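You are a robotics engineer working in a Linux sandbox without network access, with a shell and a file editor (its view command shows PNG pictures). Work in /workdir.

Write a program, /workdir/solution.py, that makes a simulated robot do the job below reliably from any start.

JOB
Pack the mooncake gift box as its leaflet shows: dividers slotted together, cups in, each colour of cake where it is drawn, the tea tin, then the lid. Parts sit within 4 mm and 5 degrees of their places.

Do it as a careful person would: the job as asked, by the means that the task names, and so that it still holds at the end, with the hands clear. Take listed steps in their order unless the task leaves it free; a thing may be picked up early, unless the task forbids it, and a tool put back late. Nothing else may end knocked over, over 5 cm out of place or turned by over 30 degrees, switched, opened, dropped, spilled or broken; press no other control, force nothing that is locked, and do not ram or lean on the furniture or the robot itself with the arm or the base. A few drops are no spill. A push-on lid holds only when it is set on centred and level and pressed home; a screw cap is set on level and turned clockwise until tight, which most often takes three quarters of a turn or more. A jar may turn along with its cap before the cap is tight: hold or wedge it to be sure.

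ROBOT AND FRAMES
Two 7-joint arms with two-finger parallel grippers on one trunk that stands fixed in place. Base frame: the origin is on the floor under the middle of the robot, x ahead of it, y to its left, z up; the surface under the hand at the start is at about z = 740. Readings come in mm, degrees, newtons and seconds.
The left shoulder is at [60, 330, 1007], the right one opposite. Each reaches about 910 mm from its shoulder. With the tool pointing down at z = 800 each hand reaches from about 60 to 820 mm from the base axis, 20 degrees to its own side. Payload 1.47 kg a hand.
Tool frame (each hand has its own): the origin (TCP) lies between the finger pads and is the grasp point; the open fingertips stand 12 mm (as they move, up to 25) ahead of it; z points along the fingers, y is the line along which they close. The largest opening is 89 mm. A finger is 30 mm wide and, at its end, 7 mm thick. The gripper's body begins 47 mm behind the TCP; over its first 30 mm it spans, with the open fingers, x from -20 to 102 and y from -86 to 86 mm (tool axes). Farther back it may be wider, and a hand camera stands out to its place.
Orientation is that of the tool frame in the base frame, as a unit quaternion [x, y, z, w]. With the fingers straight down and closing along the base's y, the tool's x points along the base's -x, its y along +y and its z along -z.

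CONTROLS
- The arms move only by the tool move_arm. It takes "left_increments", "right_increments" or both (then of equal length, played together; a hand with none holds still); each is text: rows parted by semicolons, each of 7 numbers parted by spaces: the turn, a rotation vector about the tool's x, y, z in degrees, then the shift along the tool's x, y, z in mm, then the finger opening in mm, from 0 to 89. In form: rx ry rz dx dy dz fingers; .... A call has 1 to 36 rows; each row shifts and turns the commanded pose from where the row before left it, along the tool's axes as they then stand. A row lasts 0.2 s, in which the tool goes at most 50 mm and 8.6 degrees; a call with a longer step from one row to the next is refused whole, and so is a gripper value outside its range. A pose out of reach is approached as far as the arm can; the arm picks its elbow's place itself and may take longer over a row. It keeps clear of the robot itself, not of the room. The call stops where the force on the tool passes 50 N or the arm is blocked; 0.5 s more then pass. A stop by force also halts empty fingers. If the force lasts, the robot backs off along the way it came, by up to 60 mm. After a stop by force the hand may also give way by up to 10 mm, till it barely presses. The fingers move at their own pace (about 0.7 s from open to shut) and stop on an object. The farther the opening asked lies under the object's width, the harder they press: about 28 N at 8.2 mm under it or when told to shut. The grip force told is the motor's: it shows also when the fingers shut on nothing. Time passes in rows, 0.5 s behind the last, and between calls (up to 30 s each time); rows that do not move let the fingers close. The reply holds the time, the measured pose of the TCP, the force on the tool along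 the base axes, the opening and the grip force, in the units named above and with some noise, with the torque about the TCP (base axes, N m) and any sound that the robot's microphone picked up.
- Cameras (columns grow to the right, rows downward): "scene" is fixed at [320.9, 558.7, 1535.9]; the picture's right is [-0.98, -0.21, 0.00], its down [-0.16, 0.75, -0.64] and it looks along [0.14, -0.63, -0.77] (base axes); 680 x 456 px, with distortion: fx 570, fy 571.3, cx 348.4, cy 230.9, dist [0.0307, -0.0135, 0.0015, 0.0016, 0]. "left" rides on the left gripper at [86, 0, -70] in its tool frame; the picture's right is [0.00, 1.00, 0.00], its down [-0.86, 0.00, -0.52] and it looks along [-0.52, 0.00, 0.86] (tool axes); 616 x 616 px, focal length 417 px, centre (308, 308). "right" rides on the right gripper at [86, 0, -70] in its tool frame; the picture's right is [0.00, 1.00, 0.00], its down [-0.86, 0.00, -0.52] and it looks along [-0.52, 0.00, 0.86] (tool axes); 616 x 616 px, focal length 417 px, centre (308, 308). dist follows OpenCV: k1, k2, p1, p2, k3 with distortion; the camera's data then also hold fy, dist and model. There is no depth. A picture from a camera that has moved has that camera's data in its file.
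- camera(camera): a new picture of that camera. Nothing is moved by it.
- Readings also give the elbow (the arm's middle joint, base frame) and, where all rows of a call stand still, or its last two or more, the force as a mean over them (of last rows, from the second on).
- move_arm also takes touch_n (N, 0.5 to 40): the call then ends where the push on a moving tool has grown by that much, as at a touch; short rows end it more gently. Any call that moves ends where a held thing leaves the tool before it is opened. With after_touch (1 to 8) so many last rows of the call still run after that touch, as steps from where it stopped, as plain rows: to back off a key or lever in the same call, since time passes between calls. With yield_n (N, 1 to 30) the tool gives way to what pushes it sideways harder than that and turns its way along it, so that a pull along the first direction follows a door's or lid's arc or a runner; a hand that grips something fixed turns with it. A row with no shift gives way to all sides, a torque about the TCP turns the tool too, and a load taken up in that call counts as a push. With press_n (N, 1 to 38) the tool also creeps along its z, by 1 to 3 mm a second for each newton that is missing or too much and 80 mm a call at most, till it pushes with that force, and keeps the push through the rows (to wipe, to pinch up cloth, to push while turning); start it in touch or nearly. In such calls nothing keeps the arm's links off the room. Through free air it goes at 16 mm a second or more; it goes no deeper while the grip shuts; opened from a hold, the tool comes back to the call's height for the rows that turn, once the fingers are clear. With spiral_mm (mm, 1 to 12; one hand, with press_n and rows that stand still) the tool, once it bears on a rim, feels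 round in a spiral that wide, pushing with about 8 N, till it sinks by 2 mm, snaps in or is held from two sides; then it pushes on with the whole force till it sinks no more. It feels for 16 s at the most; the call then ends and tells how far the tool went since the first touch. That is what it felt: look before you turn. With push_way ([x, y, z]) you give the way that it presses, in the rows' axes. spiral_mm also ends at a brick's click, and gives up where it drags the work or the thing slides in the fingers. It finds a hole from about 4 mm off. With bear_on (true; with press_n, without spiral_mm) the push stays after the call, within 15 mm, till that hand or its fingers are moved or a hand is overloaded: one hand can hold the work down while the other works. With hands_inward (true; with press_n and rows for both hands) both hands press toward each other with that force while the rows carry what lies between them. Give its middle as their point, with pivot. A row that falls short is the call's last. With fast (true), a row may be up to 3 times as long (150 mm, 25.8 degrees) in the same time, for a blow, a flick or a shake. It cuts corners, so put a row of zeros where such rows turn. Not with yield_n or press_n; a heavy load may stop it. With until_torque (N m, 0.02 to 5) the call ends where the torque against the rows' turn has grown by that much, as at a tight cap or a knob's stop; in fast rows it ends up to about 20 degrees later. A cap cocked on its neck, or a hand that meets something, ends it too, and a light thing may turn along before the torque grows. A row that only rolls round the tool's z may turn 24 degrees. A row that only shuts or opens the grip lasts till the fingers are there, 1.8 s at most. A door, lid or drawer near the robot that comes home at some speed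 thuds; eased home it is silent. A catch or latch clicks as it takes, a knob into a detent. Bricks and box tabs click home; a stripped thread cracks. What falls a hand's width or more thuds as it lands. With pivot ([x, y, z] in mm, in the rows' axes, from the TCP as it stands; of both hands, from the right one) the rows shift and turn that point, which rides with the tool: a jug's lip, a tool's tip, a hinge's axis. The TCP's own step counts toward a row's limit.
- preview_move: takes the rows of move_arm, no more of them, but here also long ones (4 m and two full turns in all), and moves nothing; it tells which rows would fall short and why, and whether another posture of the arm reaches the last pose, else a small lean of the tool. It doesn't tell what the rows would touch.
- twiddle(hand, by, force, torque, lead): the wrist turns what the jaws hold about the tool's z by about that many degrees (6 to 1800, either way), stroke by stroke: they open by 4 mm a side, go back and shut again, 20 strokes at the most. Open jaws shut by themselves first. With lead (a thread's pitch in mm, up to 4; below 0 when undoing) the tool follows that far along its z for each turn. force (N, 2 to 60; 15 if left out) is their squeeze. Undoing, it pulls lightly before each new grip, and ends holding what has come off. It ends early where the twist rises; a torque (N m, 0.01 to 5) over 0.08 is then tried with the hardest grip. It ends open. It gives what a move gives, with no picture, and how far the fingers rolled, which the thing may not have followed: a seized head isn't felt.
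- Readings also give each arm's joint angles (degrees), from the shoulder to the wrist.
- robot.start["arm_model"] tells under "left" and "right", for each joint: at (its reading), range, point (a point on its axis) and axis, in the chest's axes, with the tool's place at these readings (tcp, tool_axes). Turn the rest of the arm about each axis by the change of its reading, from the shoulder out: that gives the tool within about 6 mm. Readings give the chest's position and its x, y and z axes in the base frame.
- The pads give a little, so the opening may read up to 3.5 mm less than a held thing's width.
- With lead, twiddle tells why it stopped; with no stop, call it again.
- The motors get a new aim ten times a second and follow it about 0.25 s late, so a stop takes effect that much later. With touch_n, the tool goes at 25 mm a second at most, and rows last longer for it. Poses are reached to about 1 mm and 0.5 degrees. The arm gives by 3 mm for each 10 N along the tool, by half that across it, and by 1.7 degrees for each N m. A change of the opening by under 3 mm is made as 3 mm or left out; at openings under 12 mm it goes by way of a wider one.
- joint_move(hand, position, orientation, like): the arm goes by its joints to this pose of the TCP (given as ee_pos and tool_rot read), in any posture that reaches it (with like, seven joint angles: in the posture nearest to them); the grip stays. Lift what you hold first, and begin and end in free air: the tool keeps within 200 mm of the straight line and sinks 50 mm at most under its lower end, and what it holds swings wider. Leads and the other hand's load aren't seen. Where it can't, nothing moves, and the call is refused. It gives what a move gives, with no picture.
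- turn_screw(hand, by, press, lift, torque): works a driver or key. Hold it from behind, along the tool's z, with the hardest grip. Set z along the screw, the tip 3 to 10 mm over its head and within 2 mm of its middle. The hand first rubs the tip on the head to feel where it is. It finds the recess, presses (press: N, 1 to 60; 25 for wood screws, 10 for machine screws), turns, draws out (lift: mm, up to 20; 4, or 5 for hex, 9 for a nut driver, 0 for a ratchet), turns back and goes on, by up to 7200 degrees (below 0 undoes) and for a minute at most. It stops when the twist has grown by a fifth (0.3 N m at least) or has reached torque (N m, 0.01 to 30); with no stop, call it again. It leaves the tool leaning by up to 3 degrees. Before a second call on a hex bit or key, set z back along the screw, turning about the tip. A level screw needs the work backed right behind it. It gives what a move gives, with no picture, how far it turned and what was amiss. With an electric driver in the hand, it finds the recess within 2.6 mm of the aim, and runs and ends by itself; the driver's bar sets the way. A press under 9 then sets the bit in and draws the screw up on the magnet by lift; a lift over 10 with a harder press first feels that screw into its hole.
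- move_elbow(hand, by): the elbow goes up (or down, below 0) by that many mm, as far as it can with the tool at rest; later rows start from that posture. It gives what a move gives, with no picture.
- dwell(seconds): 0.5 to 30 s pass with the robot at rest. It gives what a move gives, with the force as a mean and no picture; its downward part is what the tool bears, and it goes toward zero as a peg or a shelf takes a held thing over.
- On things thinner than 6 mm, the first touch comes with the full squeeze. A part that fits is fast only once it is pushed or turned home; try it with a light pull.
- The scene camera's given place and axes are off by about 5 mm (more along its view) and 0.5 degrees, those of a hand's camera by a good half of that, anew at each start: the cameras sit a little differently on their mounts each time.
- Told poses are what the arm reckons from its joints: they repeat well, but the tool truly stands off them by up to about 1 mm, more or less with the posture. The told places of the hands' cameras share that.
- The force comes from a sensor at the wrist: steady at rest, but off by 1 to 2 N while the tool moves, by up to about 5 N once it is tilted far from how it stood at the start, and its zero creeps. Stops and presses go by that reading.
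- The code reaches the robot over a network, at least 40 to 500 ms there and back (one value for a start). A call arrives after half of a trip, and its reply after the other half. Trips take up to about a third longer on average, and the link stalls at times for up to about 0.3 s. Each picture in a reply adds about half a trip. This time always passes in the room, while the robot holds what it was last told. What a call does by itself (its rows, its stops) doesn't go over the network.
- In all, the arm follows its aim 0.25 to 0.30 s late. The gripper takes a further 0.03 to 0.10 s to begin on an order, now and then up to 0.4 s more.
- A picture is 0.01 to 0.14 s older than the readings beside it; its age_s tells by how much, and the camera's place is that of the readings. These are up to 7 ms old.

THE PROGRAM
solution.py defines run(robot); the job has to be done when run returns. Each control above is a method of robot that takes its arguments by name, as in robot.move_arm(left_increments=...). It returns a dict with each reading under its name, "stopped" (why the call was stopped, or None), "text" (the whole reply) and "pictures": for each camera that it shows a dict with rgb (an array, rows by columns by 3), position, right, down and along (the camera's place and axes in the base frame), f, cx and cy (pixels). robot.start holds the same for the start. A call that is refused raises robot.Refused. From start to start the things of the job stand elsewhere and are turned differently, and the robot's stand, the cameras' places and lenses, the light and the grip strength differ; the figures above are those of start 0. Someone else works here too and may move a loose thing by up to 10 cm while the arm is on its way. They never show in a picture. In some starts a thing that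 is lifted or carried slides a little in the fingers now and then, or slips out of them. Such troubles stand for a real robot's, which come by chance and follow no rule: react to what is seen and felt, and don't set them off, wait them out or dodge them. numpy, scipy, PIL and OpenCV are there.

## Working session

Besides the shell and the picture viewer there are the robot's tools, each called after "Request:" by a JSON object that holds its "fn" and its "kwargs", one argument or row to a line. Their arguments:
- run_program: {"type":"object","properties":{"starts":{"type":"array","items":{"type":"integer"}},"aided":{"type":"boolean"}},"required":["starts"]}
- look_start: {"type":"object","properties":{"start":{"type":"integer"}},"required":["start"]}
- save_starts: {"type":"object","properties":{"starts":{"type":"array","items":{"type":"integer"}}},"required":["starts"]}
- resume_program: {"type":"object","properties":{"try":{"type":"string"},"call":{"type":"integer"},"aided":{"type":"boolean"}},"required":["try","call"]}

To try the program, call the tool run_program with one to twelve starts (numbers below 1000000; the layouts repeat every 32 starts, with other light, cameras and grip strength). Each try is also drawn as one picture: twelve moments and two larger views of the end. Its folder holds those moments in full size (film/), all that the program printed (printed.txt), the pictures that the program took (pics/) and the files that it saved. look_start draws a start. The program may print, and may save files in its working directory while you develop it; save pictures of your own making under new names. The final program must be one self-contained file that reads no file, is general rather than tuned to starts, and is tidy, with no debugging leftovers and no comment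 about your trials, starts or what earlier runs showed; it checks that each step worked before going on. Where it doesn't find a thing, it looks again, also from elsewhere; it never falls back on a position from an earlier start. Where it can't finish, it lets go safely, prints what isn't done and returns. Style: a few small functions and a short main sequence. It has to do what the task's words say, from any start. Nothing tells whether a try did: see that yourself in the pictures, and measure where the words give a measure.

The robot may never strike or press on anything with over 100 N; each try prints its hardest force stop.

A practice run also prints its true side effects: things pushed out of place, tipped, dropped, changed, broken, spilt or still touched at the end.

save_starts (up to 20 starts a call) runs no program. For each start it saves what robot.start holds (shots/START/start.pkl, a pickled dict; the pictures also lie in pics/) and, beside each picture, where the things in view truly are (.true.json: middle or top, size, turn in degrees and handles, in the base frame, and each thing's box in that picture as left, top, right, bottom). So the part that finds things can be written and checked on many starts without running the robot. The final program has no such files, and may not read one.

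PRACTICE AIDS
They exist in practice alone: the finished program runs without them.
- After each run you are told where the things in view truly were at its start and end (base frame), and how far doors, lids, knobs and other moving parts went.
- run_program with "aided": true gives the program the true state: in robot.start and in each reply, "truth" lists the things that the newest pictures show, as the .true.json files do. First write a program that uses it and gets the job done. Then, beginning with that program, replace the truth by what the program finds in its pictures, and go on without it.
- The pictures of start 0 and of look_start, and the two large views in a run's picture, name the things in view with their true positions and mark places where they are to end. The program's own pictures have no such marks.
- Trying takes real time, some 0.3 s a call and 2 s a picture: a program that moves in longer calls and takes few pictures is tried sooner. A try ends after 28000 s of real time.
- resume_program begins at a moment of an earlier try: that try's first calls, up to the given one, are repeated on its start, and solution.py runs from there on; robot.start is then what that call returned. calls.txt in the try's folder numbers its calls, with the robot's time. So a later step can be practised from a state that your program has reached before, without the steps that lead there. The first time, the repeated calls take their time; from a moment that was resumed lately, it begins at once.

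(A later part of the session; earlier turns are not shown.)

```bash
cd /workdir && ls && cat core.py
```

```text
__pycache__
b1.py
b2.py
b2a.py
b2b.py
b3.py
b4.py
b5.py
b6.py
b7.py
col0.py
col1.py
core.py
core2.py
core2_v1.py
core2_v2.py
core3.py
core3_v2.py
core_v1.py
core_v2.py
data0.py
ds.py
e1.py
e2.py
e3.py
ed.py
final.py
g1.py
g2.py
leaf0.py
lg.py
lib0.py
mk.sh
mont.py
motion0.py
o1.txt
o2.txt
o3.txt
o4.txt
o62.txt
o78.txt
oA.txt
oB.txt
pics
rp.py
runs
sh.py
shots
solution.py
start0
t1.py
t10.py
t11.py
t12.py
t2.py
t3.py
t4.py
t5.py
t6.py
t7.py
t8.py
t9.py
tab.py
tab2.py
tail.py
v1.py
v2.py
v3.py
v4.py
var62.py
var78.py
varA.py
varB.py
vision0.py
vision1.py
x1.py
x2.py
x3.py
x4.py
x5.py
"""Packs the mooncake gift box: dividers, cups, cakes, tea tin, lid.

Things are found by fitting their known shapes to the hand cameras' pictures. Each part is then moved
until a fresh look shows it in its place. Poses are 4x4 matrices; units are mm, degrees and newtons.
"""
from collections import namedtuple
from contextlib import suppress
from itertools import cycle, islice, product

import cv2
import numpy as np
from numpy.linalg import inv, norm
from scipy import ndimage
from scipy.spatial.transform import Rotation


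class Trouble(Exception):
    """A step did not work; look again before going on."""


# ---------------------------------------------------------------- geometry

def shift(x=0., y=0., z=0.):
    pose = np.eye(4)
    pose[:3, 3] = x, y, z
    return pose


def turn(x=0., y=0., z=0.):
    pose = np.eye(4)
    pose[:3, :3] = cv2.Rodrigues(np.radians([float(x), y, z]))[0]
    return pose


def angles(pose):
    return np.degrees(cv2.Rodrigues(pose[:3, :3])[0][:, 0])


def tilt_and_yaw(pose):
    """Splits a pose's turn into a tilt about the base's x and y, and a yaw about its own z."""
    axis = np.array([-pose[1, 2], pose[0, 2]])
    tilt = axis * np.degrees(np.arccos(np.clip(pose[2, 2], -1, 1))) / max(norm(axis), 1e-9)
    upright = turn(*-tilt) @ pose
    return tilt, np.degrees(np.arctan2(upright[1, 0], upright[0, 0]))


def apply(pose, points):
    return points @ pose[:3, :3].T + pose[:3, 3]


def grid(*axes):
    return np.stack(np.meshgrid(*axes, indexing='ij'), -1).reshape(-1, len(axes))


DOWN = turn(y=180)

# ---------------------------------------------------------------- the kit

TABLE = 740.

Kind = namedtuple('Kind', [
    'size',
    'corner',    # radius of the footprint's corners
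    'rings',     # of the outline: height from -1 to 1, inset
    'wall',      # thickness, if it is hollow
    'symmetry',  # the turn that leaves it the same
    'gaps',      # finger openings: to come in, to hold, to let go
    'holds',     # of the fingertips: along the part, depth under its top, spin
    'play',      # how far it may shift and turn in the fingers, about its own axes
    'fall',      # height from which it is let go
], defaults=(0, ((-1, 0), (1, 0)), 0, 180, (), (), (5, .5, 4, 1, 5, 0), 0))
BOARD = Kind((340, 740, 12))
BOX = Kind((152, 222, 48), wall=3)
LID = Kind((161, 231, 19), symmetry=360, gaps=(50, 0, 40), holds=[(0, -9, spin) for spin in (0, 90, 180, 270)],
           play=(2, 2, 2, 2, 2, 3))
MOON = Kind((85.5, 85.5, 19), 42.75, ((1, 0),))  # the gold disc on the lid
LONG = Kind((214, 3, 36), gaps=(20, 0, 15), holds=((-20, 15, 0),), play=(4, .3, .5, .2, .5, .3))
SHORT = LONG._replace(size=(144, 3, 36), holds=((-25, 15, 0),))
CUP = Kind((57, 57, 18), 9, ((-1, 2.2), (1, 1.2)), 2, 90, (18, 41, 22), ((0, 11, 0),), (5, 1, 3, 2, 4, 3))
CAKE = Kind((46, 46, 31), 23, ((-1, .5), (.62, .1), (1, 2.5)), 0, 22.5, (62, 40, 51), ((0, 19, 0), (0, 13.5, 0)), fall=.5)
TIN = Kind((53.2, 53.2, 41), 26.6, ((-1, 1.3), (.5, 0), (1, 0)), 0, 22.5, (70, 50, 59), ((0, 18, 0), (0, 7, 0)), fall=3.5)

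# The leaflet's plan, about the box's middle: x away from the emblem, y to the left.
CELLS = {'yellow': (37.25, -73), 'pink': (37.25, 0), 'green': (37.25, 73),
         'white': (-37.25, -73), 'purple': (-37.25, 73)}
TIN_CELL = (-37.25, 0)

# hue range, saturation range, value range, share of brightness to ignore at edges
COLOURS = {'wood': (13, 36, .18, .75, 45, 999, .5), 'red': (-12, 12, .48, 1, 40, 999, 1),
           'pale red': (-8, 8, .3, 1, 110, 999, 1),
           'yellow': (37, 62, .33, 1, 70, 999, .5), 'teal': (62, 185, .2, 1, 22, 999, .5),
           'green': (66, 125, .24, 1, 50, 999, .5), 'pink': (-45, -8, .15, .62, 70, 999, .5),
           'purple': (240, 305, .2, 1, 45, 999, .5), 'white': (0, 360, 0, .2, 100, 999, 0),
           'black': (0, 360, 0, 1, 0, 84, 0), 'sheen': (25, 62, .12, 1, 215, 999, .5)}


class Thing:
    """A rounded block about its middle; goal is its place in the packed box."""

    def __init__(self, name, kind, *colours, goal=None, marks=()):
        self.name, self.kind, self.colours, self.goal, self.shapes = name, kind, colours, goal, (self, *marks)
        self.pose, self.seen, self.packed = None, False, False
        self.half, self.small = np.array(kind.size) / 2, max(kind.size) < 100
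        arcs = np.radians(np.linspace(0, 90, 7) + 90 * np.arange(4)[:, None])
        spokes = np.dstack([np.cos(arcs), np.sin(arcs)])
        hubs = np.array([[[1, 1]], [[-1, 1]], [[-1, -1]], [[1, -1]]]) * (self.half[:2] - kind.corner)
        self.points = np.unique([(*p, z * self.half[2]) for z, inset in kind.rings
                                 for p in (hubs + (kind.corner - inset) * spokes).reshape(-1, 2)], axis=0)

    def beside(self, points):
        """Distance outside the footprint, for points in the thing's own frame."""
        q = np.abs(points[..., :2]) - self.half[:2] + self.kind.corner
        return norm(np.maximum(q, 0), axis=-1) + np.minimum(q.max(-1), 0) - self.kind.corner

    def distance(self, points, pose=None):
        """Distance of points in the base frame from the thing; below zero inside it."""
        points = apply(inv(self.pose if pose is None else pose), points)
        side, z = self.beside(points), points[..., 2]
        over = np.abs(z) - self.half[2]
        solid = np.hypot(np.maximum(side, 0), np.maximum(over, 0)) + np.minimum(np.maximum(side, over), 0)
        if not self.kind.wall:
            return solid
        return np.maximum(solid, np.minimum(-side, z + self.half[2]) - self.kind.wall)

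    def covers(self, points, margin=0.):
        return self.pose is not None and self.beside(apply(inv(self.pose), points)) < margin


def parts_in_order():
    parts = [Thing('long divider', LONG, 'yellow', goal=shift(z=-2) @ turn(z=90))]
    parts += [Thing('short divider', SHORT, 'yellow', goal=shift(0, y, -2)) for y in (-36.5, 36.5)]
    parts += [Thing(f'cup for the {c} cake', CUP, 'black', goal=shift(*xy, -11)) for c, xy in CELLS.items()]
    parts += [Thing(f'{c} cake', CAKE, c, goal=shift(*xy, -1)) for c, xy in CELLS.items()]
    return parts + [Thing('tea tin', TIN, 'yellow', 'teal', 'sheen', goal=shift(*TIN_CELL, .5)),
                    Thing('lid', LID, 'red', 'pale red', goal=shift(z=17.5), marks=[Thing('moon', MOON, 'yellow', 'sheen')])]


# ---------------------------------------------------------------- the hands

def tip(gap):
    """How far the fingertips stand ahead of the TCP."""
    return np.interp(gap, [0, 15, 30, 46, 57, 70, 89], [24, 24.8, 24.4, 22.6, 20.7, 17.7, 12])


def finger_blocks(gap):
    """Both fingers as blocks (x, y and z ranges in the tool frame): pad, its back, linkage."""
    pad, end = gap / 2, tip(gap)
    return [block for s in (-1, 1) for block in (((-15, 15), (s * pad, s * (pad + 7)), (end - 42, end)),
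                                                 ((-9, 9), (s * pad, s * (pad + 12.5)), (end - 45, end - 9)),
                                                 ((-15, 15), (s * pad, s * 86), (-50, end - 40)))]


def hand_points(gap):
    body = [((-25, 25), (-90, 90), (-77, -37)), ((-25, 108), (-38, 38), (-105, -40)), ((-65, 50), (-50, 50), (-230, -75))]
    return np.vstack([grid(*(np.linspace(a, b, int(abs(b - a) / spacing) + 2) for a, b in block))
                      for block, spacing in zip(finger_blocks(gap) + body, (5, 7, 18) * 2 + (25, 25, 40))])


class Arm:
    def __init__(self, robot, side):
        self.robot, self.side = robot, side
        self.sign = 1 if side == 'left' else -1
        self.shoulder = np.add(robot.start['chest position'], robot.start['arm_model'][side]['point'][0])
        self.rest = shift(400, 400 * self.sign, 1080) @ turn(z=-90 * self.sign) @ DOWN
        self.gap, self.parked = 89, False
        self.mount, self.doubt, self.greys = np.eye(4), 6., []
        self.read(robot.start)
        self.aim = self.pose

    def call(self, control, **arguments):
        try:
            self.read(control(**arguments))
        except self.robot.Refused as refusal:
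            raise Trouble(refusal)
        if self.reply['stopped']:
            self.aim = self.pose

    def read(self, reply):
        self.reply = reply
        self.pose = shift(*reply[self.side + '_ee_pos'])
        self.pose[:3, :3] = Rotation.from_quat(reply[self.side + '_tool_rot']).as_matrix()

    def posture(self, pose):
        """The wrist's bearing from the shoulder, its roll from there, and how far the arm is stretched."""
        up = -pose[:3, 2]
        wrist = pose[:3, 3] + 247 * up - self.shoulder
        bearing = np.degrees(np.arctan2(wrist[1], wrist[0]))
        roll = (tilt_and_yaw(pose @ DOWN)[1] - bearing) % 360
        return bearing, roll, np.hypot(norm(np.cross(wrist, up)) - 76, wrist @ up)

    def reaches(self, pose):
        _, roll, stretch = self.posture(pose)
        return 20 < roll < 340 and 200 < stretch < 632 and -pose[2, 2] > .7

    def coordinates(self, pose):
        """Position, tilt, and the yaw counted so that no way leads through the wrist's stop."""
        return np.r_[pose[:3, 3], tilt_and_yaw(pose @ DOWN)[0], sum(self.posture(pose)[:2])]

    def effort(self, start, end):
        way = self.coordinates(end) - self.coordinates(start)
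        return norm(way[:3]) / 300 + norm(way[3:]) / 60

    def rows(self, poses, step):
        rows, last = [], self.aim
        for pose in poses:
            a, b = self.coordinates(last), self.coordinates(pose)
            count = int(max(norm((b - a)[:3]) / step, norm((b - a)[3:]) / 7)) + 1
            for q in np.linspace(a, b, count + 1)[1:]:
                pose = shift(*q[:3]) @ turn(*q[3:5]) @ turn(z=q[5]) @ DOWN
                change, last = inv(last) @ pose, pose
                rows.append(' '.join(f'{v:.3f}' for v in (*angles(change), *change[:3, 3], self.gap)))
        return rows

    def move(self, *poses, gap=None, step=40, **options):
        """Goes through the poses. False if a touch ended it; Trouble if anything else did."""
        self.gap, self.parked = self.gap if gap is None else gap, False
        rows = self.rows(poses, step)
        for i in range(0, len(rows), 36):
            self.call(self.robot.move_arm, **{self.side + '_increments': ';'.join(rows[i:i + 36])}, **options)
            if self.reply['stopped']:
                break
        if not self.reply['stopped'] and norm((self.pose - poses[-1])[:3, 3]) > 3:
            self.grip(self.gap)
        miss, stop = inv(poses[-1]) @ self.pose, self.reply['stopped']
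        if not stop and norm(miss[:3, 3]) < 5:
            self.aim = poses[-1] @ shift(*.3 * miss[:3, 3]) @ turn(*.3 * angles(miss))
            return True
        self.aim = self.pose
        if stop and 'as was asked' in stop:
            return False
        raise Trouble(stop or f'the {self.side} arm fell short')

    def travel(self, pose, **options):
        """Goes to a pose by a way that leads over the things on the table."""
        self.move(*(shift(z=max(0, TABLE + 135 - p[2, 3])) @ p for p in (self.aim, pose)), pose, **options)

    def settle(self, pose, **options):
        """Goes to a pose and corrects what is left over."""
        for _ in range(4):
            if not self.move(pose, **options):
                return False
            if norm((self.pose - pose)[:2, 3]) < .35:
                break
            self.aim = self.pose
        return True

    def grip(self, gap):
        """Stands still for a moment, with the fingers at this opening."""
        self.gap = gap
        self.call(self.robot.move_arm, **{self.side + '_increments': ';'.join([f'0 0 0 0 0 0 {gap}'] * 3)})

    def park(self):
        if not self.parked:
            if self.pose[2, 3] < TABLE + 180:
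                self.move(shift(z=TABLE + 190 - self.aim[2, 3]) @ self.aim)
            self.call(self.robot.joint_move, hand=self.side, position=self.rest[:3, 3].tolist(),
                      orientation=Rotation.from_matrix(self.rest[:3, :3]).as_quat().tolist(),
                      like=[0, -10, 0, 110, 0, 80, 90])
            self.aim, self.parked = self.pose, True

    def look(self):
        return View(self.robot.camera(camera=self.side)['pictures'][self.side], self)


# ---------------------------------------------------------------- seeing

class View:
    """A picture from a hand camera, with the fingers masked out."""

    def __init__(self, picture, arm):
        self.arm, self.f, self.centre = arm, picture['f'], np.array([picture['cx'], picture['cy']])
        self.told = shift(*picture['position'])
        self.told[:3, :3] = np.transpose([picture['right'], picture['down'], picture['along']])
        rgb = cv2.GaussianBlur(np.float32(picture['rgb']), (0, 0), .7)
        if len(arm.greys) < 2:
            pixels = rgb[:365:4, ::4].reshape(-1, 3)
            pixels = pixels[(pixels.max(1) < 240) & (pixels.min(1) > np.maximum(70, .7 * pixels.max(1)))]
            arm.greys.append(pixels / pixels.mean(1, keepdims=True))
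        balance = np.median(np.vstack([np.float32([1, 1, 1])] + arm.greys), 0)
        self.tone, self.masks = np.sqrt(rgb + 4), {}
        self.hsv = cv2.cvtColor(np.minimum(rgb / balance, 255), cv2.COLOR_RGB2HSV)
        self.hsv[rgb.min(2) > 235, 1] = 0
        self.free = np.ones(rgb.shape[:2], np.float32)
        for block in finger_blocks(arm.reply[arm.side + '_finger_gap']):
            cv2.fillConvexPoly(self.free, cv2.convexHull(np.int32(self.project(apply(arm.pose, grid(*block))))), 0)
        self.free = cv2.erode(self.free, np.ones((15, 15)))
        self.free[-20:] = 0

    def eye(self):
        return (self.told @ self.arm.mount)[:3, 3]

    def project(self, points, change=np.eye(4)):
        q = apply(inv(self.told @ self.arm.mount @ change), points)
        return self.centre + self.f * q[..., :2] / np.maximum(q[..., 2:], 1)

    def mask(self, colours, light=1.):
        """How well each pixel has one of the colours, if it gets this share of the light."""
        if (colours, light) not in self.masks:
            h, s, v = cv2.split(self.hsv / np.float32([1, 1, light]))
            self.masks[colours, light] = np.max(
                [(((h - h0) % 360 <= h1 - h0) & (s >= s0) & (s <= s1) & (v >= v0)) * np.clip((v1 - v) / 50, 0, 1)
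                 for h0, h1, s0, s1, v0, v1, _ in map(COLOURS.get, colours)], axis=0)
        return self.masks[colours, light]


def sample(image, pixels):
    return cv2.remap(image, np.float32(pixels), None, cv2.INTER_LINEAR)


def outline(thing, pose, view, change):
    """Points of the thing along its outline in a picture, with outward normals and weights."""
    pixels = view.project(apply(pose, thing.points), change)
    a = cv2.convexHull(np.float32(pixels), returnPoints=False)[:, 0]
    b = np.roll(a, -1)
    length = norm(pixels[b] - pixels[a], axis=1) + 1e-6
    count = np.ceil(np.minimum(length, 900) ** .6 / 2).astype(int)
    side = np.repeat(np.arange(len(a)), count)
    share = np.concatenate([(np.arange(n) + .5) / n for n in count])[:, None]
    points = thing.points[a[side]] * (1 - share) + thing.points[b[side]] * share
    normals = (pixels[b] - pixels[a])[:, ::-1] * [1, -1] / length[:, None]
    return points, normals[side], np.minimum(length / count / 6, 1)[side]


def hidden(points, eye, screens):
    """Which of the points lie behind one of the screening things."""
    towards = (eye - points) / norm(eye - points, axis=1, keepdims=True)
    rays = points + np.arange(3, 110, 3.)[:, None, None] * towards
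    return np.any([thing.distance(rays).min(0) < .5 for thing in screens] + [np.zeros(len(points))], axis=0)


Edges = namedtuple('Edges', 'points normals pixels trust weight sides')


def edges(thing, pose, view, change, reach, screens):
    """Looks across the outline, up to reach pixels, for where the thing's colour ends."""
    points, normals, weight = outline(thing, pose, view, change)
    pixels = view.project(apply(pose, points), change)
    weight *= (sample(view.free, pixels[None])[0] > .99) & ~hidden(apply(pose, points), view.eye(), screens)
    sides = np.argmax(abs(points[:, :2]) / thing.half[:2], axis=1) | 2 * (thing.kind is MOON)
    if thing.kind is BOX:  # a glossy wall that is seen at a flat angle mirrors the board
        eye = abs(apply(inv(pose), view.eye()))
        weight *= (points[:, 2] > thing.half[2] - 1) | (eye - thing.half > .3 * eye[2])[sides]
    t = np.arange(-int(reach) - 5, int(reach) + 6.)
    lines = pixels[:, None] + t[:, None] * normals[:, None]
    contrast = np.eye(3) - COLOURS[thing.colours[0]][-1] / 3
    slope = norm(np.gradient(sample(view.tone, lines), axis=1) @ contrast, axis=2)
    in_shade = thing.kind is CUP and any(t.kind is BOX and t.covers(pose[:3, 3]) for t in screens)
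    ending = ndimage.correlate1d(sample(view.mask(thing.colours, .46 if in_shade else 1.), lines),
                                 np.array([1, 1, 1, .5, 0, -.5, -1, -1, -1]) / 3.5, axis=1)
    peak = (slope == ndimage.maximum_filter1d(slope, 3, axis=1)) & (abs(t) < t[-3]) & (sample(view.free, lines) > .99)
    worth = peak * np.sqrt(slope) * (np.maximum(ending, 0) + .2) * np.exp(-.5 * (t / (reach + 1)) ** 2)
    i, k = np.arange(len(points)), worth.argmax(1).clip(1, len(t) - 2)
    a, b, c = slope[i, k - 1], slope[i, k], slope[i, k + 1]
    offset = t[k] + np.clip((a - c) / np.minimum(2 * (a + c - 2 * b), -1e-6), -.5, .5)
    trust = peak[i, k] * np.minimum(b / .4, 1) * np.clip(1.5 * ending[i, k] + .3, 0, 1)
    return Edges(points, normals, pixels + offset[:, None] * normals, trust * weight, weight, sides)


Fit = namedtuple('Fit', 'score newest weakest pose mount')


def fit(thing, guess, views, spread, screens=()):
    """Moves the thing from a guess until its outline meets the pictures' edges.

    spread says how far each unknown may go: the thing's shift and turn in its own frame, and then, if
    given, those of the camera on its mount. The scores are the shares of the outline that were met: in
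    all, in the newest picture, and on the worst pair of sides.
    """
    spread = np.r_[spread, np.zeros(12 - len(spread)), .5]
    loose, x = np.flatnonzero(spread), np.zeros(13)
    sights = list(product(views, thing.shapes))

    def poses(x):
        return guess @ shift(*x[:3]) @ turn(*x[3:6]), shift(*x[6:9]) @ turn(*x[9:12])

    def misses(x):
        pose, change = poses(x)
        return np.concatenate([((view.project(apply(pose, e.points), change) - e.pixels) * e.normals).sum(1)
                               for (view, _), e in zip(sights, found)]) + x[12]

    for millimetres in (9, 9, 6, 4, 2.5, 1.5, 1, 1):
        pose, change = poses(x)
        reaches = np.array([max(2.5, max(millimetres, view.arm.doubt) * view.f / norm(view.eye() - guess[:3, 3]))
                            for view, _ in sights])
        found = [edges(shape, pose, view, change, reach, screens) for (view, shape), reach in zip(sights, reaches)]
        trust, counts = np.concatenate([e.trust for e in found]), [len(e.trust) for e in found]
        width, miss, step = np.repeat(reaches / 2, counts), misses(x), np.zeros(len(loose))
        slopes = np.array([misses(x + .01 * np.eye(13)[i]) - miss for i in loose]) / .01
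        for _ in range(4):
            weight = trust / (2 * width * (1 + ((miss + step @ slopes) / width) ** 2)) ** 2
            step = -np.linalg.solve(slopes * weight @ slopes.T + np.diag(spread[loose] ** -2),
                                    slopes * weight @ miss + x[loose] / spread[loose] ** 2)
        x[loose] += step
    met, seen = trust * np.exp(-.35 * (misses(x) / width) ** 2), np.concatenate([e.weight for e in found])
    newest, sides = np.repeat([view is views[-1] for view, _ in sights], counts), np.concatenate([e.sides for e in found])
    return Fit(met.sum() / max(seen.sum(), 11 * len(views)), met[newest].sum() / max(seen[newest].sum(), 8),
               min((met[sides == k].sum() + 1) / (seen[sides == k].sum() + 2) for k in set(sides)), *poses(x))


def flatten(views, image, ground):
    """The mean over the views of image(view, pixels), laid over a grid of points."""
    pixels = [view.project(ground) for view in views]
    seen = [sample(view.free, p) for view, p in zip(views, pixels)]
    return sum(image(view, p) * s for view, p, s in zip(views, pixels, seen)) / (sum(seen) + .3)


def bearings(image, faint):
    """The direction of an image's edges as a doubled angle, so that their sign doesn't matter."""
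    slope = np.dot(np.dstack(np.gradient(image)), [1, 1j])
    return slope ** 2 / (abs(slope) ** 2 + faint ** 2)


def candidates(thing, views, height, allowed):
    """Level poses at which the pictures, laid flat, have the thing's colour and outline; best first."""
    xs, ys = np.arange(150, 1000, 4.), np.arange(-700, 700, 4.)
    ground = grid(xs, ys, [height]).reshape(len(xs), len(ys), 3)
    colour = flatten(views, lambda view, p: sample(view.mask(thing.colours), p), ground + [0, 0, thing.half[2] / 2])
    lines = flatten(views, lambda view, p: bearings(sample(view.tone, p).mean(2), .2), ground + [0, 0, thing.half[2]])
    span = 4. * np.arange(-int(norm(thing.half) / 4) - 6, int(norm(thing.half) / 4) + 7)
    yaws = [0] if thing.kind.symmetry < 90 else np.arange(0, min(thing.kind.symmetry, 180), 270 / thing.half.max())
    likeness = []
    for yaw in yaws:
        beside = thing.beside(apply(turn(z=-yaw), grid(span, span, [0]))).reshape(len(span), -1)
        zones = (beside > -16) & (beside < max(2 - thing.half.min(), -2)), (beside > 8) & (beside < 20)
        inner, outer = (cv2.filter2D(colour, -1, zone / zone.sum()) for zone in zones)
        rim = bearings(beside, .2) * (abs(beside) < 4) / (abs(beside) < 4).sum()
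        outlined = cv2.filter2D(lines.real, -1, rim.real) + cv2.filter2D(lines.imag, -1, rim.imag)
        likeness.append(inner - outer + 3 * inner * outlined)
    best = np.max(likeness, 0) * allowed(ground)
    while best.max() > .15:
        i, j = np.unravel_index(best.argmax(), best.shape)
        best[norm(ground - ground[i, j], axis=2) < 35] = 0
        yield shift(*ground[i, j]) @ turn(z=yaws[np.argmax([image[i, j] for image in likeness])])
```

```bash
cd /workdir && cat core2.py
```

```text
def convincing(thing, found):
    return found.score > .35 and (found.weakest > .3 or thing.kind not in (BOX, LID))


class Bench:
    """What is known of the things on the table."""

    def __init__(self):
        self.board, self.box = Thing('board', BOARD, 'wood'), Thing('box', BOX, 'red', 'pale red')
        self.parts = parts_in_order()
        self.lid = self.parts[-1]

    def others(self, thing=None):
        things = [self.lid] if thing is self.box else [self.box] + self.parts
        return [t for t in things if t is not thing and t.pose is not None]

    def goal(self, part):
        return self.box.pose @ part.goal

    def in_place(self, part, tolerance):
        miss, symmetry = inv(self.goal(part)) @ part.pose, part.kind.symmetry
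        tilt, yaw = tilt_and_yaw(miss)
        twist = min(yaw % symmetry, -yaw % symmetry) * (symmetry >= 90)
        return part.seen and max(norm(miss[:3, 3] * [1, 1, .6]), twist - 1, 0 if part.small else norm(tilt)) < tolerance

    def rest_height(self, thing, point):
        """Height of the thing's middle if it stands level at this point."""
        if thing.goal is not None and self.box.covers(point):
            return self.goal(thing)[2, 3]
        on_board = thing is not self.board and self.board.covers(point, 15)
        return TABLE + on_board * BOARD.size[2] + thing.half[2]

    def best_fit(self, thing, guess, views):
        """Fits the thing as standing level and, for a part, as leaning or raised; level is preferred."""
        point, spin = guess[:3, 3], 20 * (thing.kind.symmetry >= 90)
        screens = [t for t in self.others(thing) if t.kind in (BOX, LONG, SHORT) and t.distance(point) < 60]
        level = shift(*point[:2], self.rest_height(thing, point)) @ turn(z=tilt_and_yaw(guess)[1])
        slides = (0, -13, 13, -26, 26) if thing.kind in (LONG, SHORT) and not self.box.covers(point) else (0,)
        best = max((fit(thing, level @ shift(x), views, (10, 10, 0, 0, 0, spin), screens) for x in slides),
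                   key=lambda f: f.score)
        if thing.goal is None:
            return best
        leans = ((25, 0), (-25, 0), (0, 25), (0, -25)) if thing.small else ()
        loose = max((fit(thing, start, views, (10, 10, 10, 12, 12, spin), screens)
                     for start in [guess] + [level @ turn(*lean) for lean in leans]), key=lambda f: f.score)
        differs = max(norm(tilt_and_yaw(loose.pose)[0]), abs(loose.pose - level)[2, 3]) > 4.3
        return loose if differs and loose.score > 1.2 * best.score else best._replace(score=max(best.score, loose.score / 1.2))

    def put(self, thing, pose):
        thing.pose = pose @ turn(z=180) if thing.kind in (BOX, LID) and pose[0, 0] < 0 else pose
        thing.seen = True
        for part in self.parts:
            if part.packed:
                part.pose = self.goal(part)

    def track(self, thing, views):
        """Measures a thing anew near where it is thought to be; True if it is there."""
        found, thing.seen = self.best_fit(thing, thing.pose, views), False
        if convincing(thing, found) and (found.newest > .22 or len(views) > 2):
            self.put(thing, found.pose)
        return thing.seen

    def search(self, thing, views):
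        """Seeks a thing all over the board and around where it was last."""
        rivals = [t for t in self.others(thing) if t.seen
                  and (thing.kind in (t.kind, LONG, SHORT) or not (t is self.box or t.packed))]

        def allowed(points):
            taken = np.any([t.covers(points, 12) for t in rivals], axis=0)
            return thing is self.board or (self.board.covers(points, 30) | thing.covers(points, 120)) & ~taken

        height = TABLE + thing.half[2] + BOARD.size[2] * (thing is not self.board)
        guesses = islice(candidates(thing, views, height, allowed), 8 if thing is self.lid else 5)
        fits = [self.best_fit(thing, guess, views) for guess in guesses]
        fits = [f for f in fits if convincing(thing, f) and allowed(f.pose[:3, 3])]
        if fits:
            self.put(thing, max(fits, key=lambda f: f.score).pose)

    def update(self, things, views):
        """Confirms the things that are where they were, and seeks the others."""
        for thing in [t for t in things if t.pose is None or not self.track(t, views)]:
            self.search(thing, views)

    def find(self, thing, views):
        self.update([thing], views)
        if not thing.seen:
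            raise Trouble(f'the {thing.name} was not found')

    def box_is_open(self):
        return self.lid.pose is None or not self.box.covers(self.lid.pose[:3, 3], 40)

    def clearance(self, points, part=None, back=240):
        """How near a hand's points come to the things, the table, and the leaflet that leans behind the box."""
        x, y, z = apply(inv(self.box.pose), points).T
        room = min(points[:, 2].min() - TABLE, np.maximum(back + .7 * (z + 36) - x, -310 - y).min())
        low = points[points[:, 2] < TABLE + 110]
        for thing in self.others(part):
            near = low[norm(low - thing.pose[:3, 3], axis=1) < norm(thing.half) + 10]
            room = min(room, thing.distance(near).min(initial=10))
        return room

    def free_spots(self, part):
        """Level poses on the board with room around them, nearest first."""
        points = apply(self.board.pose, grid(np.arange(-135, 136, 27), np.arange(-330, 91, 28), [6 + part.half[2]]))
        points = points[~np.any([t.covers(points, 44) for t in self.others(part)], axis=0)]
        return [shift(*p) for p in sorted(points, key=lambda p: norm(p - part.pose[:3, 3]))]


# ---------------------------------------------------------------- planning

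Plan = namedtuple('Plan', 'cost arm gap hold start end')


def way_up(pose, hold):
    """The tool's poses as it lifts a part: along the part's own axis, then straight up."""
    clear = pose @ shift(z=22) @ hold
    return clear, shift(z=55) @ clear


def holds(part, lean):
    """Poses of the tool in the part's frame; a leaning fingertip's corner stays above the part's base."""
    for (along, depth, spin), sign in product(part.kind.holds, {np.sign(lean), -np.sign(lean)}):
        depth = min(depth, part.kind.size[2] - 6.5 - 15 * np.sin(np.radians(lean)))
        yield depth, (turn(z=spin) @ shift(along, 0, part.half[2] - depth) @ turn(y=sign * lean) @ DOWN
                      @ shift(z=-tip(part.kind.gaps[1])))


def stances(bench, arms, part, pose, hold, gap, margin):
    """The turns of a part's pose at which an arm can come down with this hold, and the room it has."""
    points, back = hand_points(gap), max(240, (inv(bench.box.pose) @ pose)[0, 3] + 30)
    for spin in np.arange(0, 360, part.kind.symmetry):
        turned = pose @ turn(z=spin)
        way = turned @ hold, turned @ shift(z=10) @ hold, *way_up(turned, hold)
        able = [arm for arm in arms if all(map(arm.reaches, way))]
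        if able:
            room = bench.clearance(np.vstack([apply(stop, points) for stop in way]), part, back)
            if room > margin:
                yield from ((arm, turned, min(room - margin, 4)) for arm in able)


def plan_move(bench, arms, part, start, end):
    """The best way for one arm to take a part from start to end, leaning as little as it can; or None."""
    come_in, _, let_go = part.kind.gaps
    gap, margin = (let_go, -1) if bench.box.covers(start[:3, 3]) else (come_in, 2)
    for lean in (0, 7, 15, 22, 30, 38, 45):
        plans = []
        for depth, hold in holds(part, lean):
            ends = list(stances(bench, arms, part, end @ shift(z=part.kind.fall), hold, let_go, .5))
            starts = stances(bench, arms, part, start, hold, gap, margin) if ends else ()
            for arm, a, room in starts:
                cost = arm.effort(arm.pose, a @ hold) + 2 * arm.parked - room - depth / 5
                plans += [Plan(cost + arm.effort(a @ hold, b @ hold) / 2 - 3 * room, arm, gap, hold, a, b)
                          for other, b, room in ends if other is arm]
        if plans:
            return min(plans, key=lambda plan: plan.cost)


def plan_step(bench, arms, part):
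    """A move to the part's place or, if no one hold serves both ends, to a spot where it is taken anew."""
    goal = bench.goal(part)
    plan = plan_move(bench, arms, part, part.pose, goal)
    for spot in bench.free_spots(part) if part.small and not plan else ():
        plan = plan_move(bench, arms, part, spot, goal) and plan_move(bench, arms, part, part.pose, spot)
        if plan:
            break
    if not plan:
        raise Trouble(f'no hand can get at the {part.name}')
    return plan


def viewpoint(bench, arm, thing, near):
    """A pose, turned much like the one named near, from which the arm's camera looks down on all of the thing."""
    offset = shift(-55, -45, -125) if thing.small else shift(25, -45, -210)
    over = shift(*thing.pose[:3, 3]) @ turn(z=tilt_and_yaw(near @ DOWN)[1])
    for away, lean in sorted(product(range(-180, 180, 20), (0, 15, -15, 30, -30)), key=lambda c: abs(c[0]) + 3 * abs(c[1])):
        pose = over @ turn(z=away) @ turn(y=lean) @ DOWN @ offset
        if arm.reaches(pose) and bench.clearance(apply(pose, hand_points(89))) > 9:
            return pose
    raise Trouble(f'the {thing.name} is out of reach')
```

```bash
cd /workdir && cat core3.py; cat tail.py; cat mk.sh lg.py
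```

```text
# ---------------------------------------------------------------- the job

NUDGES = ((0, 0), (1.3, 0), (-1.3, 0), (0, 1.6), (0, -1.6), (2.6, 0), (-2.6, 0),
          (1.6, 1.8), (-1.6, -1.8), (1.6, -1.8), (-1.6, 1.8))


class Packer:
    def __init__(self, robot):
        self.arms, self.bench = [Arm(robot, 'left'), Arm(robot, 'right')], Bench()
        self.box_measurer = None
        self.lookouts = cycle(((580, 350, 90), (510, 380, 110), (620, 290, 70)))

    def views(self, arm, poses):
        """Pictures from these poses, with the other arm out of the way."""
        self.arms[arm is self.arms[0]].park()
        views = []
        for pose in poses:
            arm.travel(pose, gap=89)
            views.append(arm.look())
        return views

    def survey(self):
        """Looks the table over, each time from other places, and finds what isn't packed yet."""
        bench, views, (x, z, yaw) = self.bench, [], next(self.lookouts)
        for arm, ys in zip(self.arms, ((200, 430), (-250, -480))):
            arm.park()
            views += self.views(arm, [shift(x, y, TABLE + z) @ turn(z=-yaw * arm.sign) @ DOWN for y in ys])
        if bench.board.pose is None:
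            bench.find(bench.board, views)
        bench.update([bench.lid], views)
        if bench.box_is_open():
            bench.find(bench.box, views)
            for arm in self.arms[::-1]:
                self.measure_box(arm)
        bench.update([part for part in bench.parts if not part.packed], views)

    def measure_box(self, arm):
        """Measures the box from three sides; an arm's first such looks also tell how its camera is mounted."""
        box, mount = self.bench.box, (3, 3, 3, .3, .3, .3) if arm.doubt else ()
        poses = [viewpoint(self.bench, arm, box, box.pose @ turn(z=180 + a * arm.sign) @ DOWN) for a in (90, 0, -90)]
        found = fit(box, box.pose, self.views(arm, poses), (10, 10, 0, 0, 0, 5, *mount))
        if found.weakest < .4:
            raise Trouble('the box is not where it was')
        self.bench.put(box, found.pose)
        arm.mount, arm.doubt, self.box_measurer = arm.mount @ found.mount, 0, arm

    def measure(self, thing, views):
        if not self.bench.track(thing, views):
            raise Trouble(f'the {thing.name} is not where it was thought to be')

    def approach(self, part):
        """Measures a part from close by until the hand stands above it as the plan asks."""
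        plan = plan_step(self.bench, self.arms, part)
        for _ in range(3):
            arm, above = plan.arm, way_up(plan.start, plan.hold)[1]
            if arm is not self.box_measurer and self.bench.box_is_open():
                self.measure_box(arm)
            self.measure(part, self.views(arm, [viewpoint(self.bench, arm, part, above), above]))
            plan = plan_step(self.bench, self.arms, part)
            if plan.arm is arm and arm.effort(above, way_up(plan.start, plan.hold)[1]) < .3:
                return plan
        raise Trouble(f'found no steady way to take the {part.name}')

    def come_down(self, part, plan):
        arm, grasp, (clear, above) = plan.arm, plan.start @ plan.hold, way_up(plan.start, plan.hold)
        arm.travel(above, gap=plan.gap)
        if arm.move(clear, grasp, step=5, touch_n=4):
            arm.settle(grasp)
        if norm((arm.pose - grasp)[:3, 3]) > 5:
            arm.move(clear, above)
            raise Trouble(f'the hand met something on its way to the {part.name}')

    def take(self, arm, part):
        """Shuts the fingers in one go: small changes of their opening overshoot, which would dent a cake."""
        for gap in part.kind.gaps[1], max(part.kind.gaps[1] - 4, 0):
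            arm.grip(gap)
            if self.holding(arm, part):
                return
        raise Trouble(f'the fingers missed the {part.name}')

    def holding(self, arm, part):
        """As far as the readings tell; they don't show a cup, which is held from inside."""
        return part.kind is CUP or arm.reply[arm.side + '_grasp_force'] > 1.2 < arm.reply[arm.side + '_finger_gap']

    def check_hold(self, part, plan):
        """Looks that the box is still there, and how the part now sits in the fingers."""
        arm, box = plan.arm, self.bench.box
        view, expected = arm.look(), arm.pose @ inv(plan.hold)
        held = fit(part, expected, [view], part.kind.play)
        if not self.holding(arm, part) or part.kind is CUP and held.score < .3:
            raise Trouble(f'the {part.name} is not in the hand')
        over_box = box.covers(plan.end[:3, 3]) and part.kind is not LID
        if over_box and fit(box, box.pose, [view], (4, 4, 0, 0, 0, 1)).weakest < .2:
            raise Trouble('the box is not where it was')
        unmoved = part.small and norm((held.pose - expected)[:3, 3]) < 3.5
        return plan.hold if unmoved or held.score < .4 else inv(held.pose) @ arm.pose

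    def lower(self, arm, part, end, hold):
        """Lowers a part by feel; if it catches on an edge, it is tried a little to the side."""
        entry = shift(z=self.bench.box.pose[2, 3] + 36 + part.half[2] - end[2, 3])
        slack = 12 if part.kind in (LONG, SHORT) else 7
        for nudge in NUDGES:
            down = end @ shift(*nudge) @ hold
            arm.settle(entry @ down, step=10)
            if arm.move(down, step=2.5, touch_n=3) or arm.pose[2, 3] < down[2, 3] + slack:
                part.pose = arm.pose @ inv(hold)
                return
            arm.move(entry @ down, step=10)
        raise Trouble(f'the {part.name} does not go down')

    def carry(self, part, plan):
        """Moves a part; if that goes wrong while it is held, it is put back."""
        arm = plan.arm
        try:
            self.take(arm, part)
            arm.move(*way_up(plan.start, plan.hold), step=10)
            arm.travel(way_up(plan.end, plan.hold)[1], step=25)
            self.lower(arm, part, plan.end, self.check_hold(part, plan))
        except Trouble as trouble:
            if self.holding(arm, part) and 'left the tool' not in str(trouble):
                arm.travel(way_up(plan.start, plan.hold)[1], step=25)
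                arm.move(way_up(plan.start, plan.hold)[0], plan.start @ plan.hold, step=2.5, touch_n=3)
            raise
        finally:
            arm.grip(part.kind.gaps[2])
            arm.move(*way_up(arm.aim @ inv(plan.hold), plan.hold), step=15)

    def transfer(self, part):
        """One move of a part, and a look at where it and the box are then."""
        bench, plan = self.bench, self.approach(part)
        self.come_down(part, plan)
        self.carry(part, plan)
        arm = plan.arm
        views = self.views(arm, [arm.aim, viewpoint(bench, arm, part, arm.aim)])
        if bench.box_is_open():
            self.measure_box(arm)
        self.measure(part, views)

    def pack(self, part):
        """Works on a part until it is seen in its place; after any trouble the table is looked over anew."""
        unsure = not part.seen
        for attempt in range(8):
            try:
                if unsure:
                    self.survey()
                if part.pose is None:
                    raise Trouble(f'the {part.name} was not found')
                if not self.bench.in_place(part, 2.5):
                    self.transfer(part)
                part.packed, unsure = self.bench.in_place(part, 3 if attempt < 2 else 4), False
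            except Trouble as trouble:
                print(f'{part.name}: {trouble}')
                unsure = True
            if part.packed:
                part.pose = self.bench.goal(part)
                break
        return part.packed


def run(robot):
    packer = Packer(robot)
    if not all(packer.pack(part) for part in packer.bench.parts):
        print('Not done:', ', '.join(part.name for part in packer.bench.parts if not part.packed))
    for arm in packer.arms:
        with suppress(Trouble):
            arm.park()


# ================================================================ development logging (not part of the final file)
import pickle, sys, time, traceback
np.set_printoptions(suppress=True, precision=1, linewidth=220)
LOG, REC, STATE = open('log.txt', 'w'), [], dict(truth=[], last=[], t=0, pics=0, calls=0)
NAMES = {BOX.size: 'mooncake box', LID.size: 'mooncake box lid', LONG.size: 'long divider', SHORT.size: 'short divider',
         CUP.size: 'cake cup', CAKE.size: 'mooncake', TIN.size: 'tea tin'}


def log(*a):
    LOG.write(f"[{STATE['calls']} p{STATE['pics'] + 2} {STATE['t']:.0f}s] " + ' '.join(map(str, a)) + '\n')
    LOG.flush()


def versus(thing, pose):
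    tilt, yaw = tilt_and_yaw(pose)
    text = f'{pose[:3, 3]} tilt {norm(tilt):.0f}'
    same = [t for t in STATE['truth'] if t['name'] == NAMES.get(thing.kind.size)]
    if same:
        p = (pose @ shift(z=12.5 * (thing.kind is LID)))[:3, 3]
        t = min(same, key=lambda t: norm(p - t['centre']))
        text += f" ERR {p - t['centre']} truetilt {t['tilt']}" + (f" dyaw {(yaw - t['yaw'] + 45) % 90 - 45:.1f}" if thing.kind.symmetry >= 90 else '')
    return text


class Spy:
    def __init__(self, robot):
        self.robot, self.start, self.Refused = robot, robot.start, robot.Refused
        self.keep('start', {}, robot.start)

    def keep(self, name, args, r):
        REC.append((name, args, {**r, 'pictures': {c: {k: v for k, v in p.items() if k != 'rgb'} for c, p in r.get('pictures', {}).items()}}))

    def __getattr__(self, name):
        def call(**args):
            STATE['calls'] += 1
            r = getattr(self.robot, name)(**args)
            STATE['dt'] = r.get('t', STATE['t']) - STATE['t']
            STATE['t'] = r.get('t', STATE['t'])
            for line in r['text'].split('\n'):
                if not line.startswith(('left', 'right', 'chest', 't:', 'stopped in', 'taken')):
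                    log('   said:', line[:200])
            self.keep(name, args, r)
            if name == 'camera':
                STATE['pics'] += 1
                STATE['truth'] = (r.get('truth') or []) + [t for t in STATE['last'] if STATE['t'] - t['when'] < 8]
                STATE['last'] = [{**t, 'when': STATE['t']} for t in r.get('truth') or []]
            if r.get('stopped'):
                side = 'left' if 'left_increments' in args else 'right'
                log('   stop:', r['stopped'], r[side + '_ee_pos'], r[side + '_contact_force'])
            return r
        return call


def wrap(owner, name, after):
    old = getattr(owner, name) if owner else globals()[name]

    def new(*a, **k):
        r = old(*a, **k)
        after(r, *a, **k)
        return r
    setattr(owner, name, new) if owner else globals().__setitem__(name, new)


def fitted(r, thing, guess, views, spread, screens=()):
    if spread[:6] == thing.kind.play:
        d = inv(guess) @ r.pose
        log(f'  held {thing.name} {r.score:.2f} moved', d[:3, 3], angles(d), versus(thing, r.pose), '| guess', versus(thing, guess))
    if tuple(spread) == (4, 4, 0, 0, 0, 1):
        log(f'  hoverbox {r.score:.2f}/{r.weakest:.2f}', versus(thing, r.pose))
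    if tuple(spread) == (10, 10, 0, 0, 0, 5):
        log(f'  rebox {r.score:.2f}/{r.weakest:.2f}', (r.pose - guess)[:2, 3], versus(thing, r.pose))
    if len(spread) == 12:
        log(f'  calib {r.score:.2f}/{r.weakest:.2f}', r.mount[:3, 3], angles(r.mount), versus(thing, r.pose))


def noted(self, *a):
    Exception.__init__(self, *a)
    log('TROUBLE', *a)


Trouble.__init__ = noted
wrap(None, 'fit', fitted)
wrap(Bench, 'best_fit', lambda r, *a: STATE.update(fit=r))
wrap(Bench, 'track', lambda r, b, t, v: log(f"  track {t.name} {r} {STATE['fit'].score:.2f}/{STATE['fit'].newest:.2f}/{STATE['fit'].weakest:.2f}", versus(t, STATE['fit'].pose),
                                            *(['togoal', (inv(b.goal(t)) @ t.pose)[:3, 3]] if t.goal is not None and b.box.covers(t.pose[:3, 3]) else [])))
wrap(Bench, 'search', lambda r, b, t, v: log(f'  search {t.name}', 'NOT FOUND' if not t.seen else t.pose[:3, 3], '' if not t.seen else f'{norm(tilt_and_yaw(t.pose)[0]):.0f}'))
wrap(Packer, 'approach', lambda p, s, t: log(f'PLAN {t.name} {p.arm.side} lean {norm(tilt_and_yaw(p.hold @ DOWN)[0]):.0f}', np.array(p.arm.posture(p.start @ p.hold)), np.array(p.arm.posture(p.end @ p.hold)), 'to', p.end[:3, 3]))
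wrap(Arm, 'grip', lambda r, a, *g: log(f"  grip {g[-1]} ({STATE['dt']:.1f}s):", a.reply[a.side + '_finger_gap'], a.reply[a.side + '_grasp_force'], a.pose[:3, 3], a.reply[a.side + '_contact_force'], a.reply[a.side + '_joint angles']))
wrap(Packer, 'pack', lambda r, s, t: log('PACKED' if r else 'GAVE UP', t.name))
real_run = run


def run(robot):
    t0 = time.process_time()
    try:
        real_run(Spy(robot))
    except BaseException:
        log(traceback.format_exc())
        print(traceback.format_exc()[-600:])
    finally:
        log('END cpu', time.process_time() - t0)
        pickle.dump(REC, open('rec.pkl', 'wb'))
cd /workdir; cat core.py core2.py core3.py > final.py; cat final.py tail.py > solution.py; python3 -m py_compile solution.py && wc -l final.py
import sys,re
f,a,b=sys.argv[1],int(sys.argv[2]),int(sys.argv[3])
prev=None
for l in open(f'runs/{f}/log.txt'):
    m=re.match(r'\[(\d+) p(\d+) (\d+)s\] (.*)',l)
    if not m: print(l.rstrip()); continue
    c=int(m[1]); t=m[4]
    if not a<=c<=b: continue
    if len(sys.argv)>4 and not re.search(sys.argv[4],t): continue
    key=(m[1],m[2])
    if 'track' in t and key==prev and 'True' in t and 'togoal' not in t and 'box' not in t: continue
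    if 'track' in t: prev=key
    t=re.sub(r'stopped in (row \d+) \(\w+ hand\): the force on the tool changed by as much as was asked[^\[]*',r'touch \1 ',t)
    t=re.sub(r'(grip .*\]) \[[^\[]*\]$',r'\1',t); t=t.replace('cup for the ','cup/').replace('truetilt','tt'); t=re.sub(r'\| guess \[[^\]]*\] tilt \d+','| g',t)
    t=re.sub(r'\s+',' ',t).replace('[ ','[').replace(' ]',']')
    print(m[1],'p'+m[2],t[:200])
```

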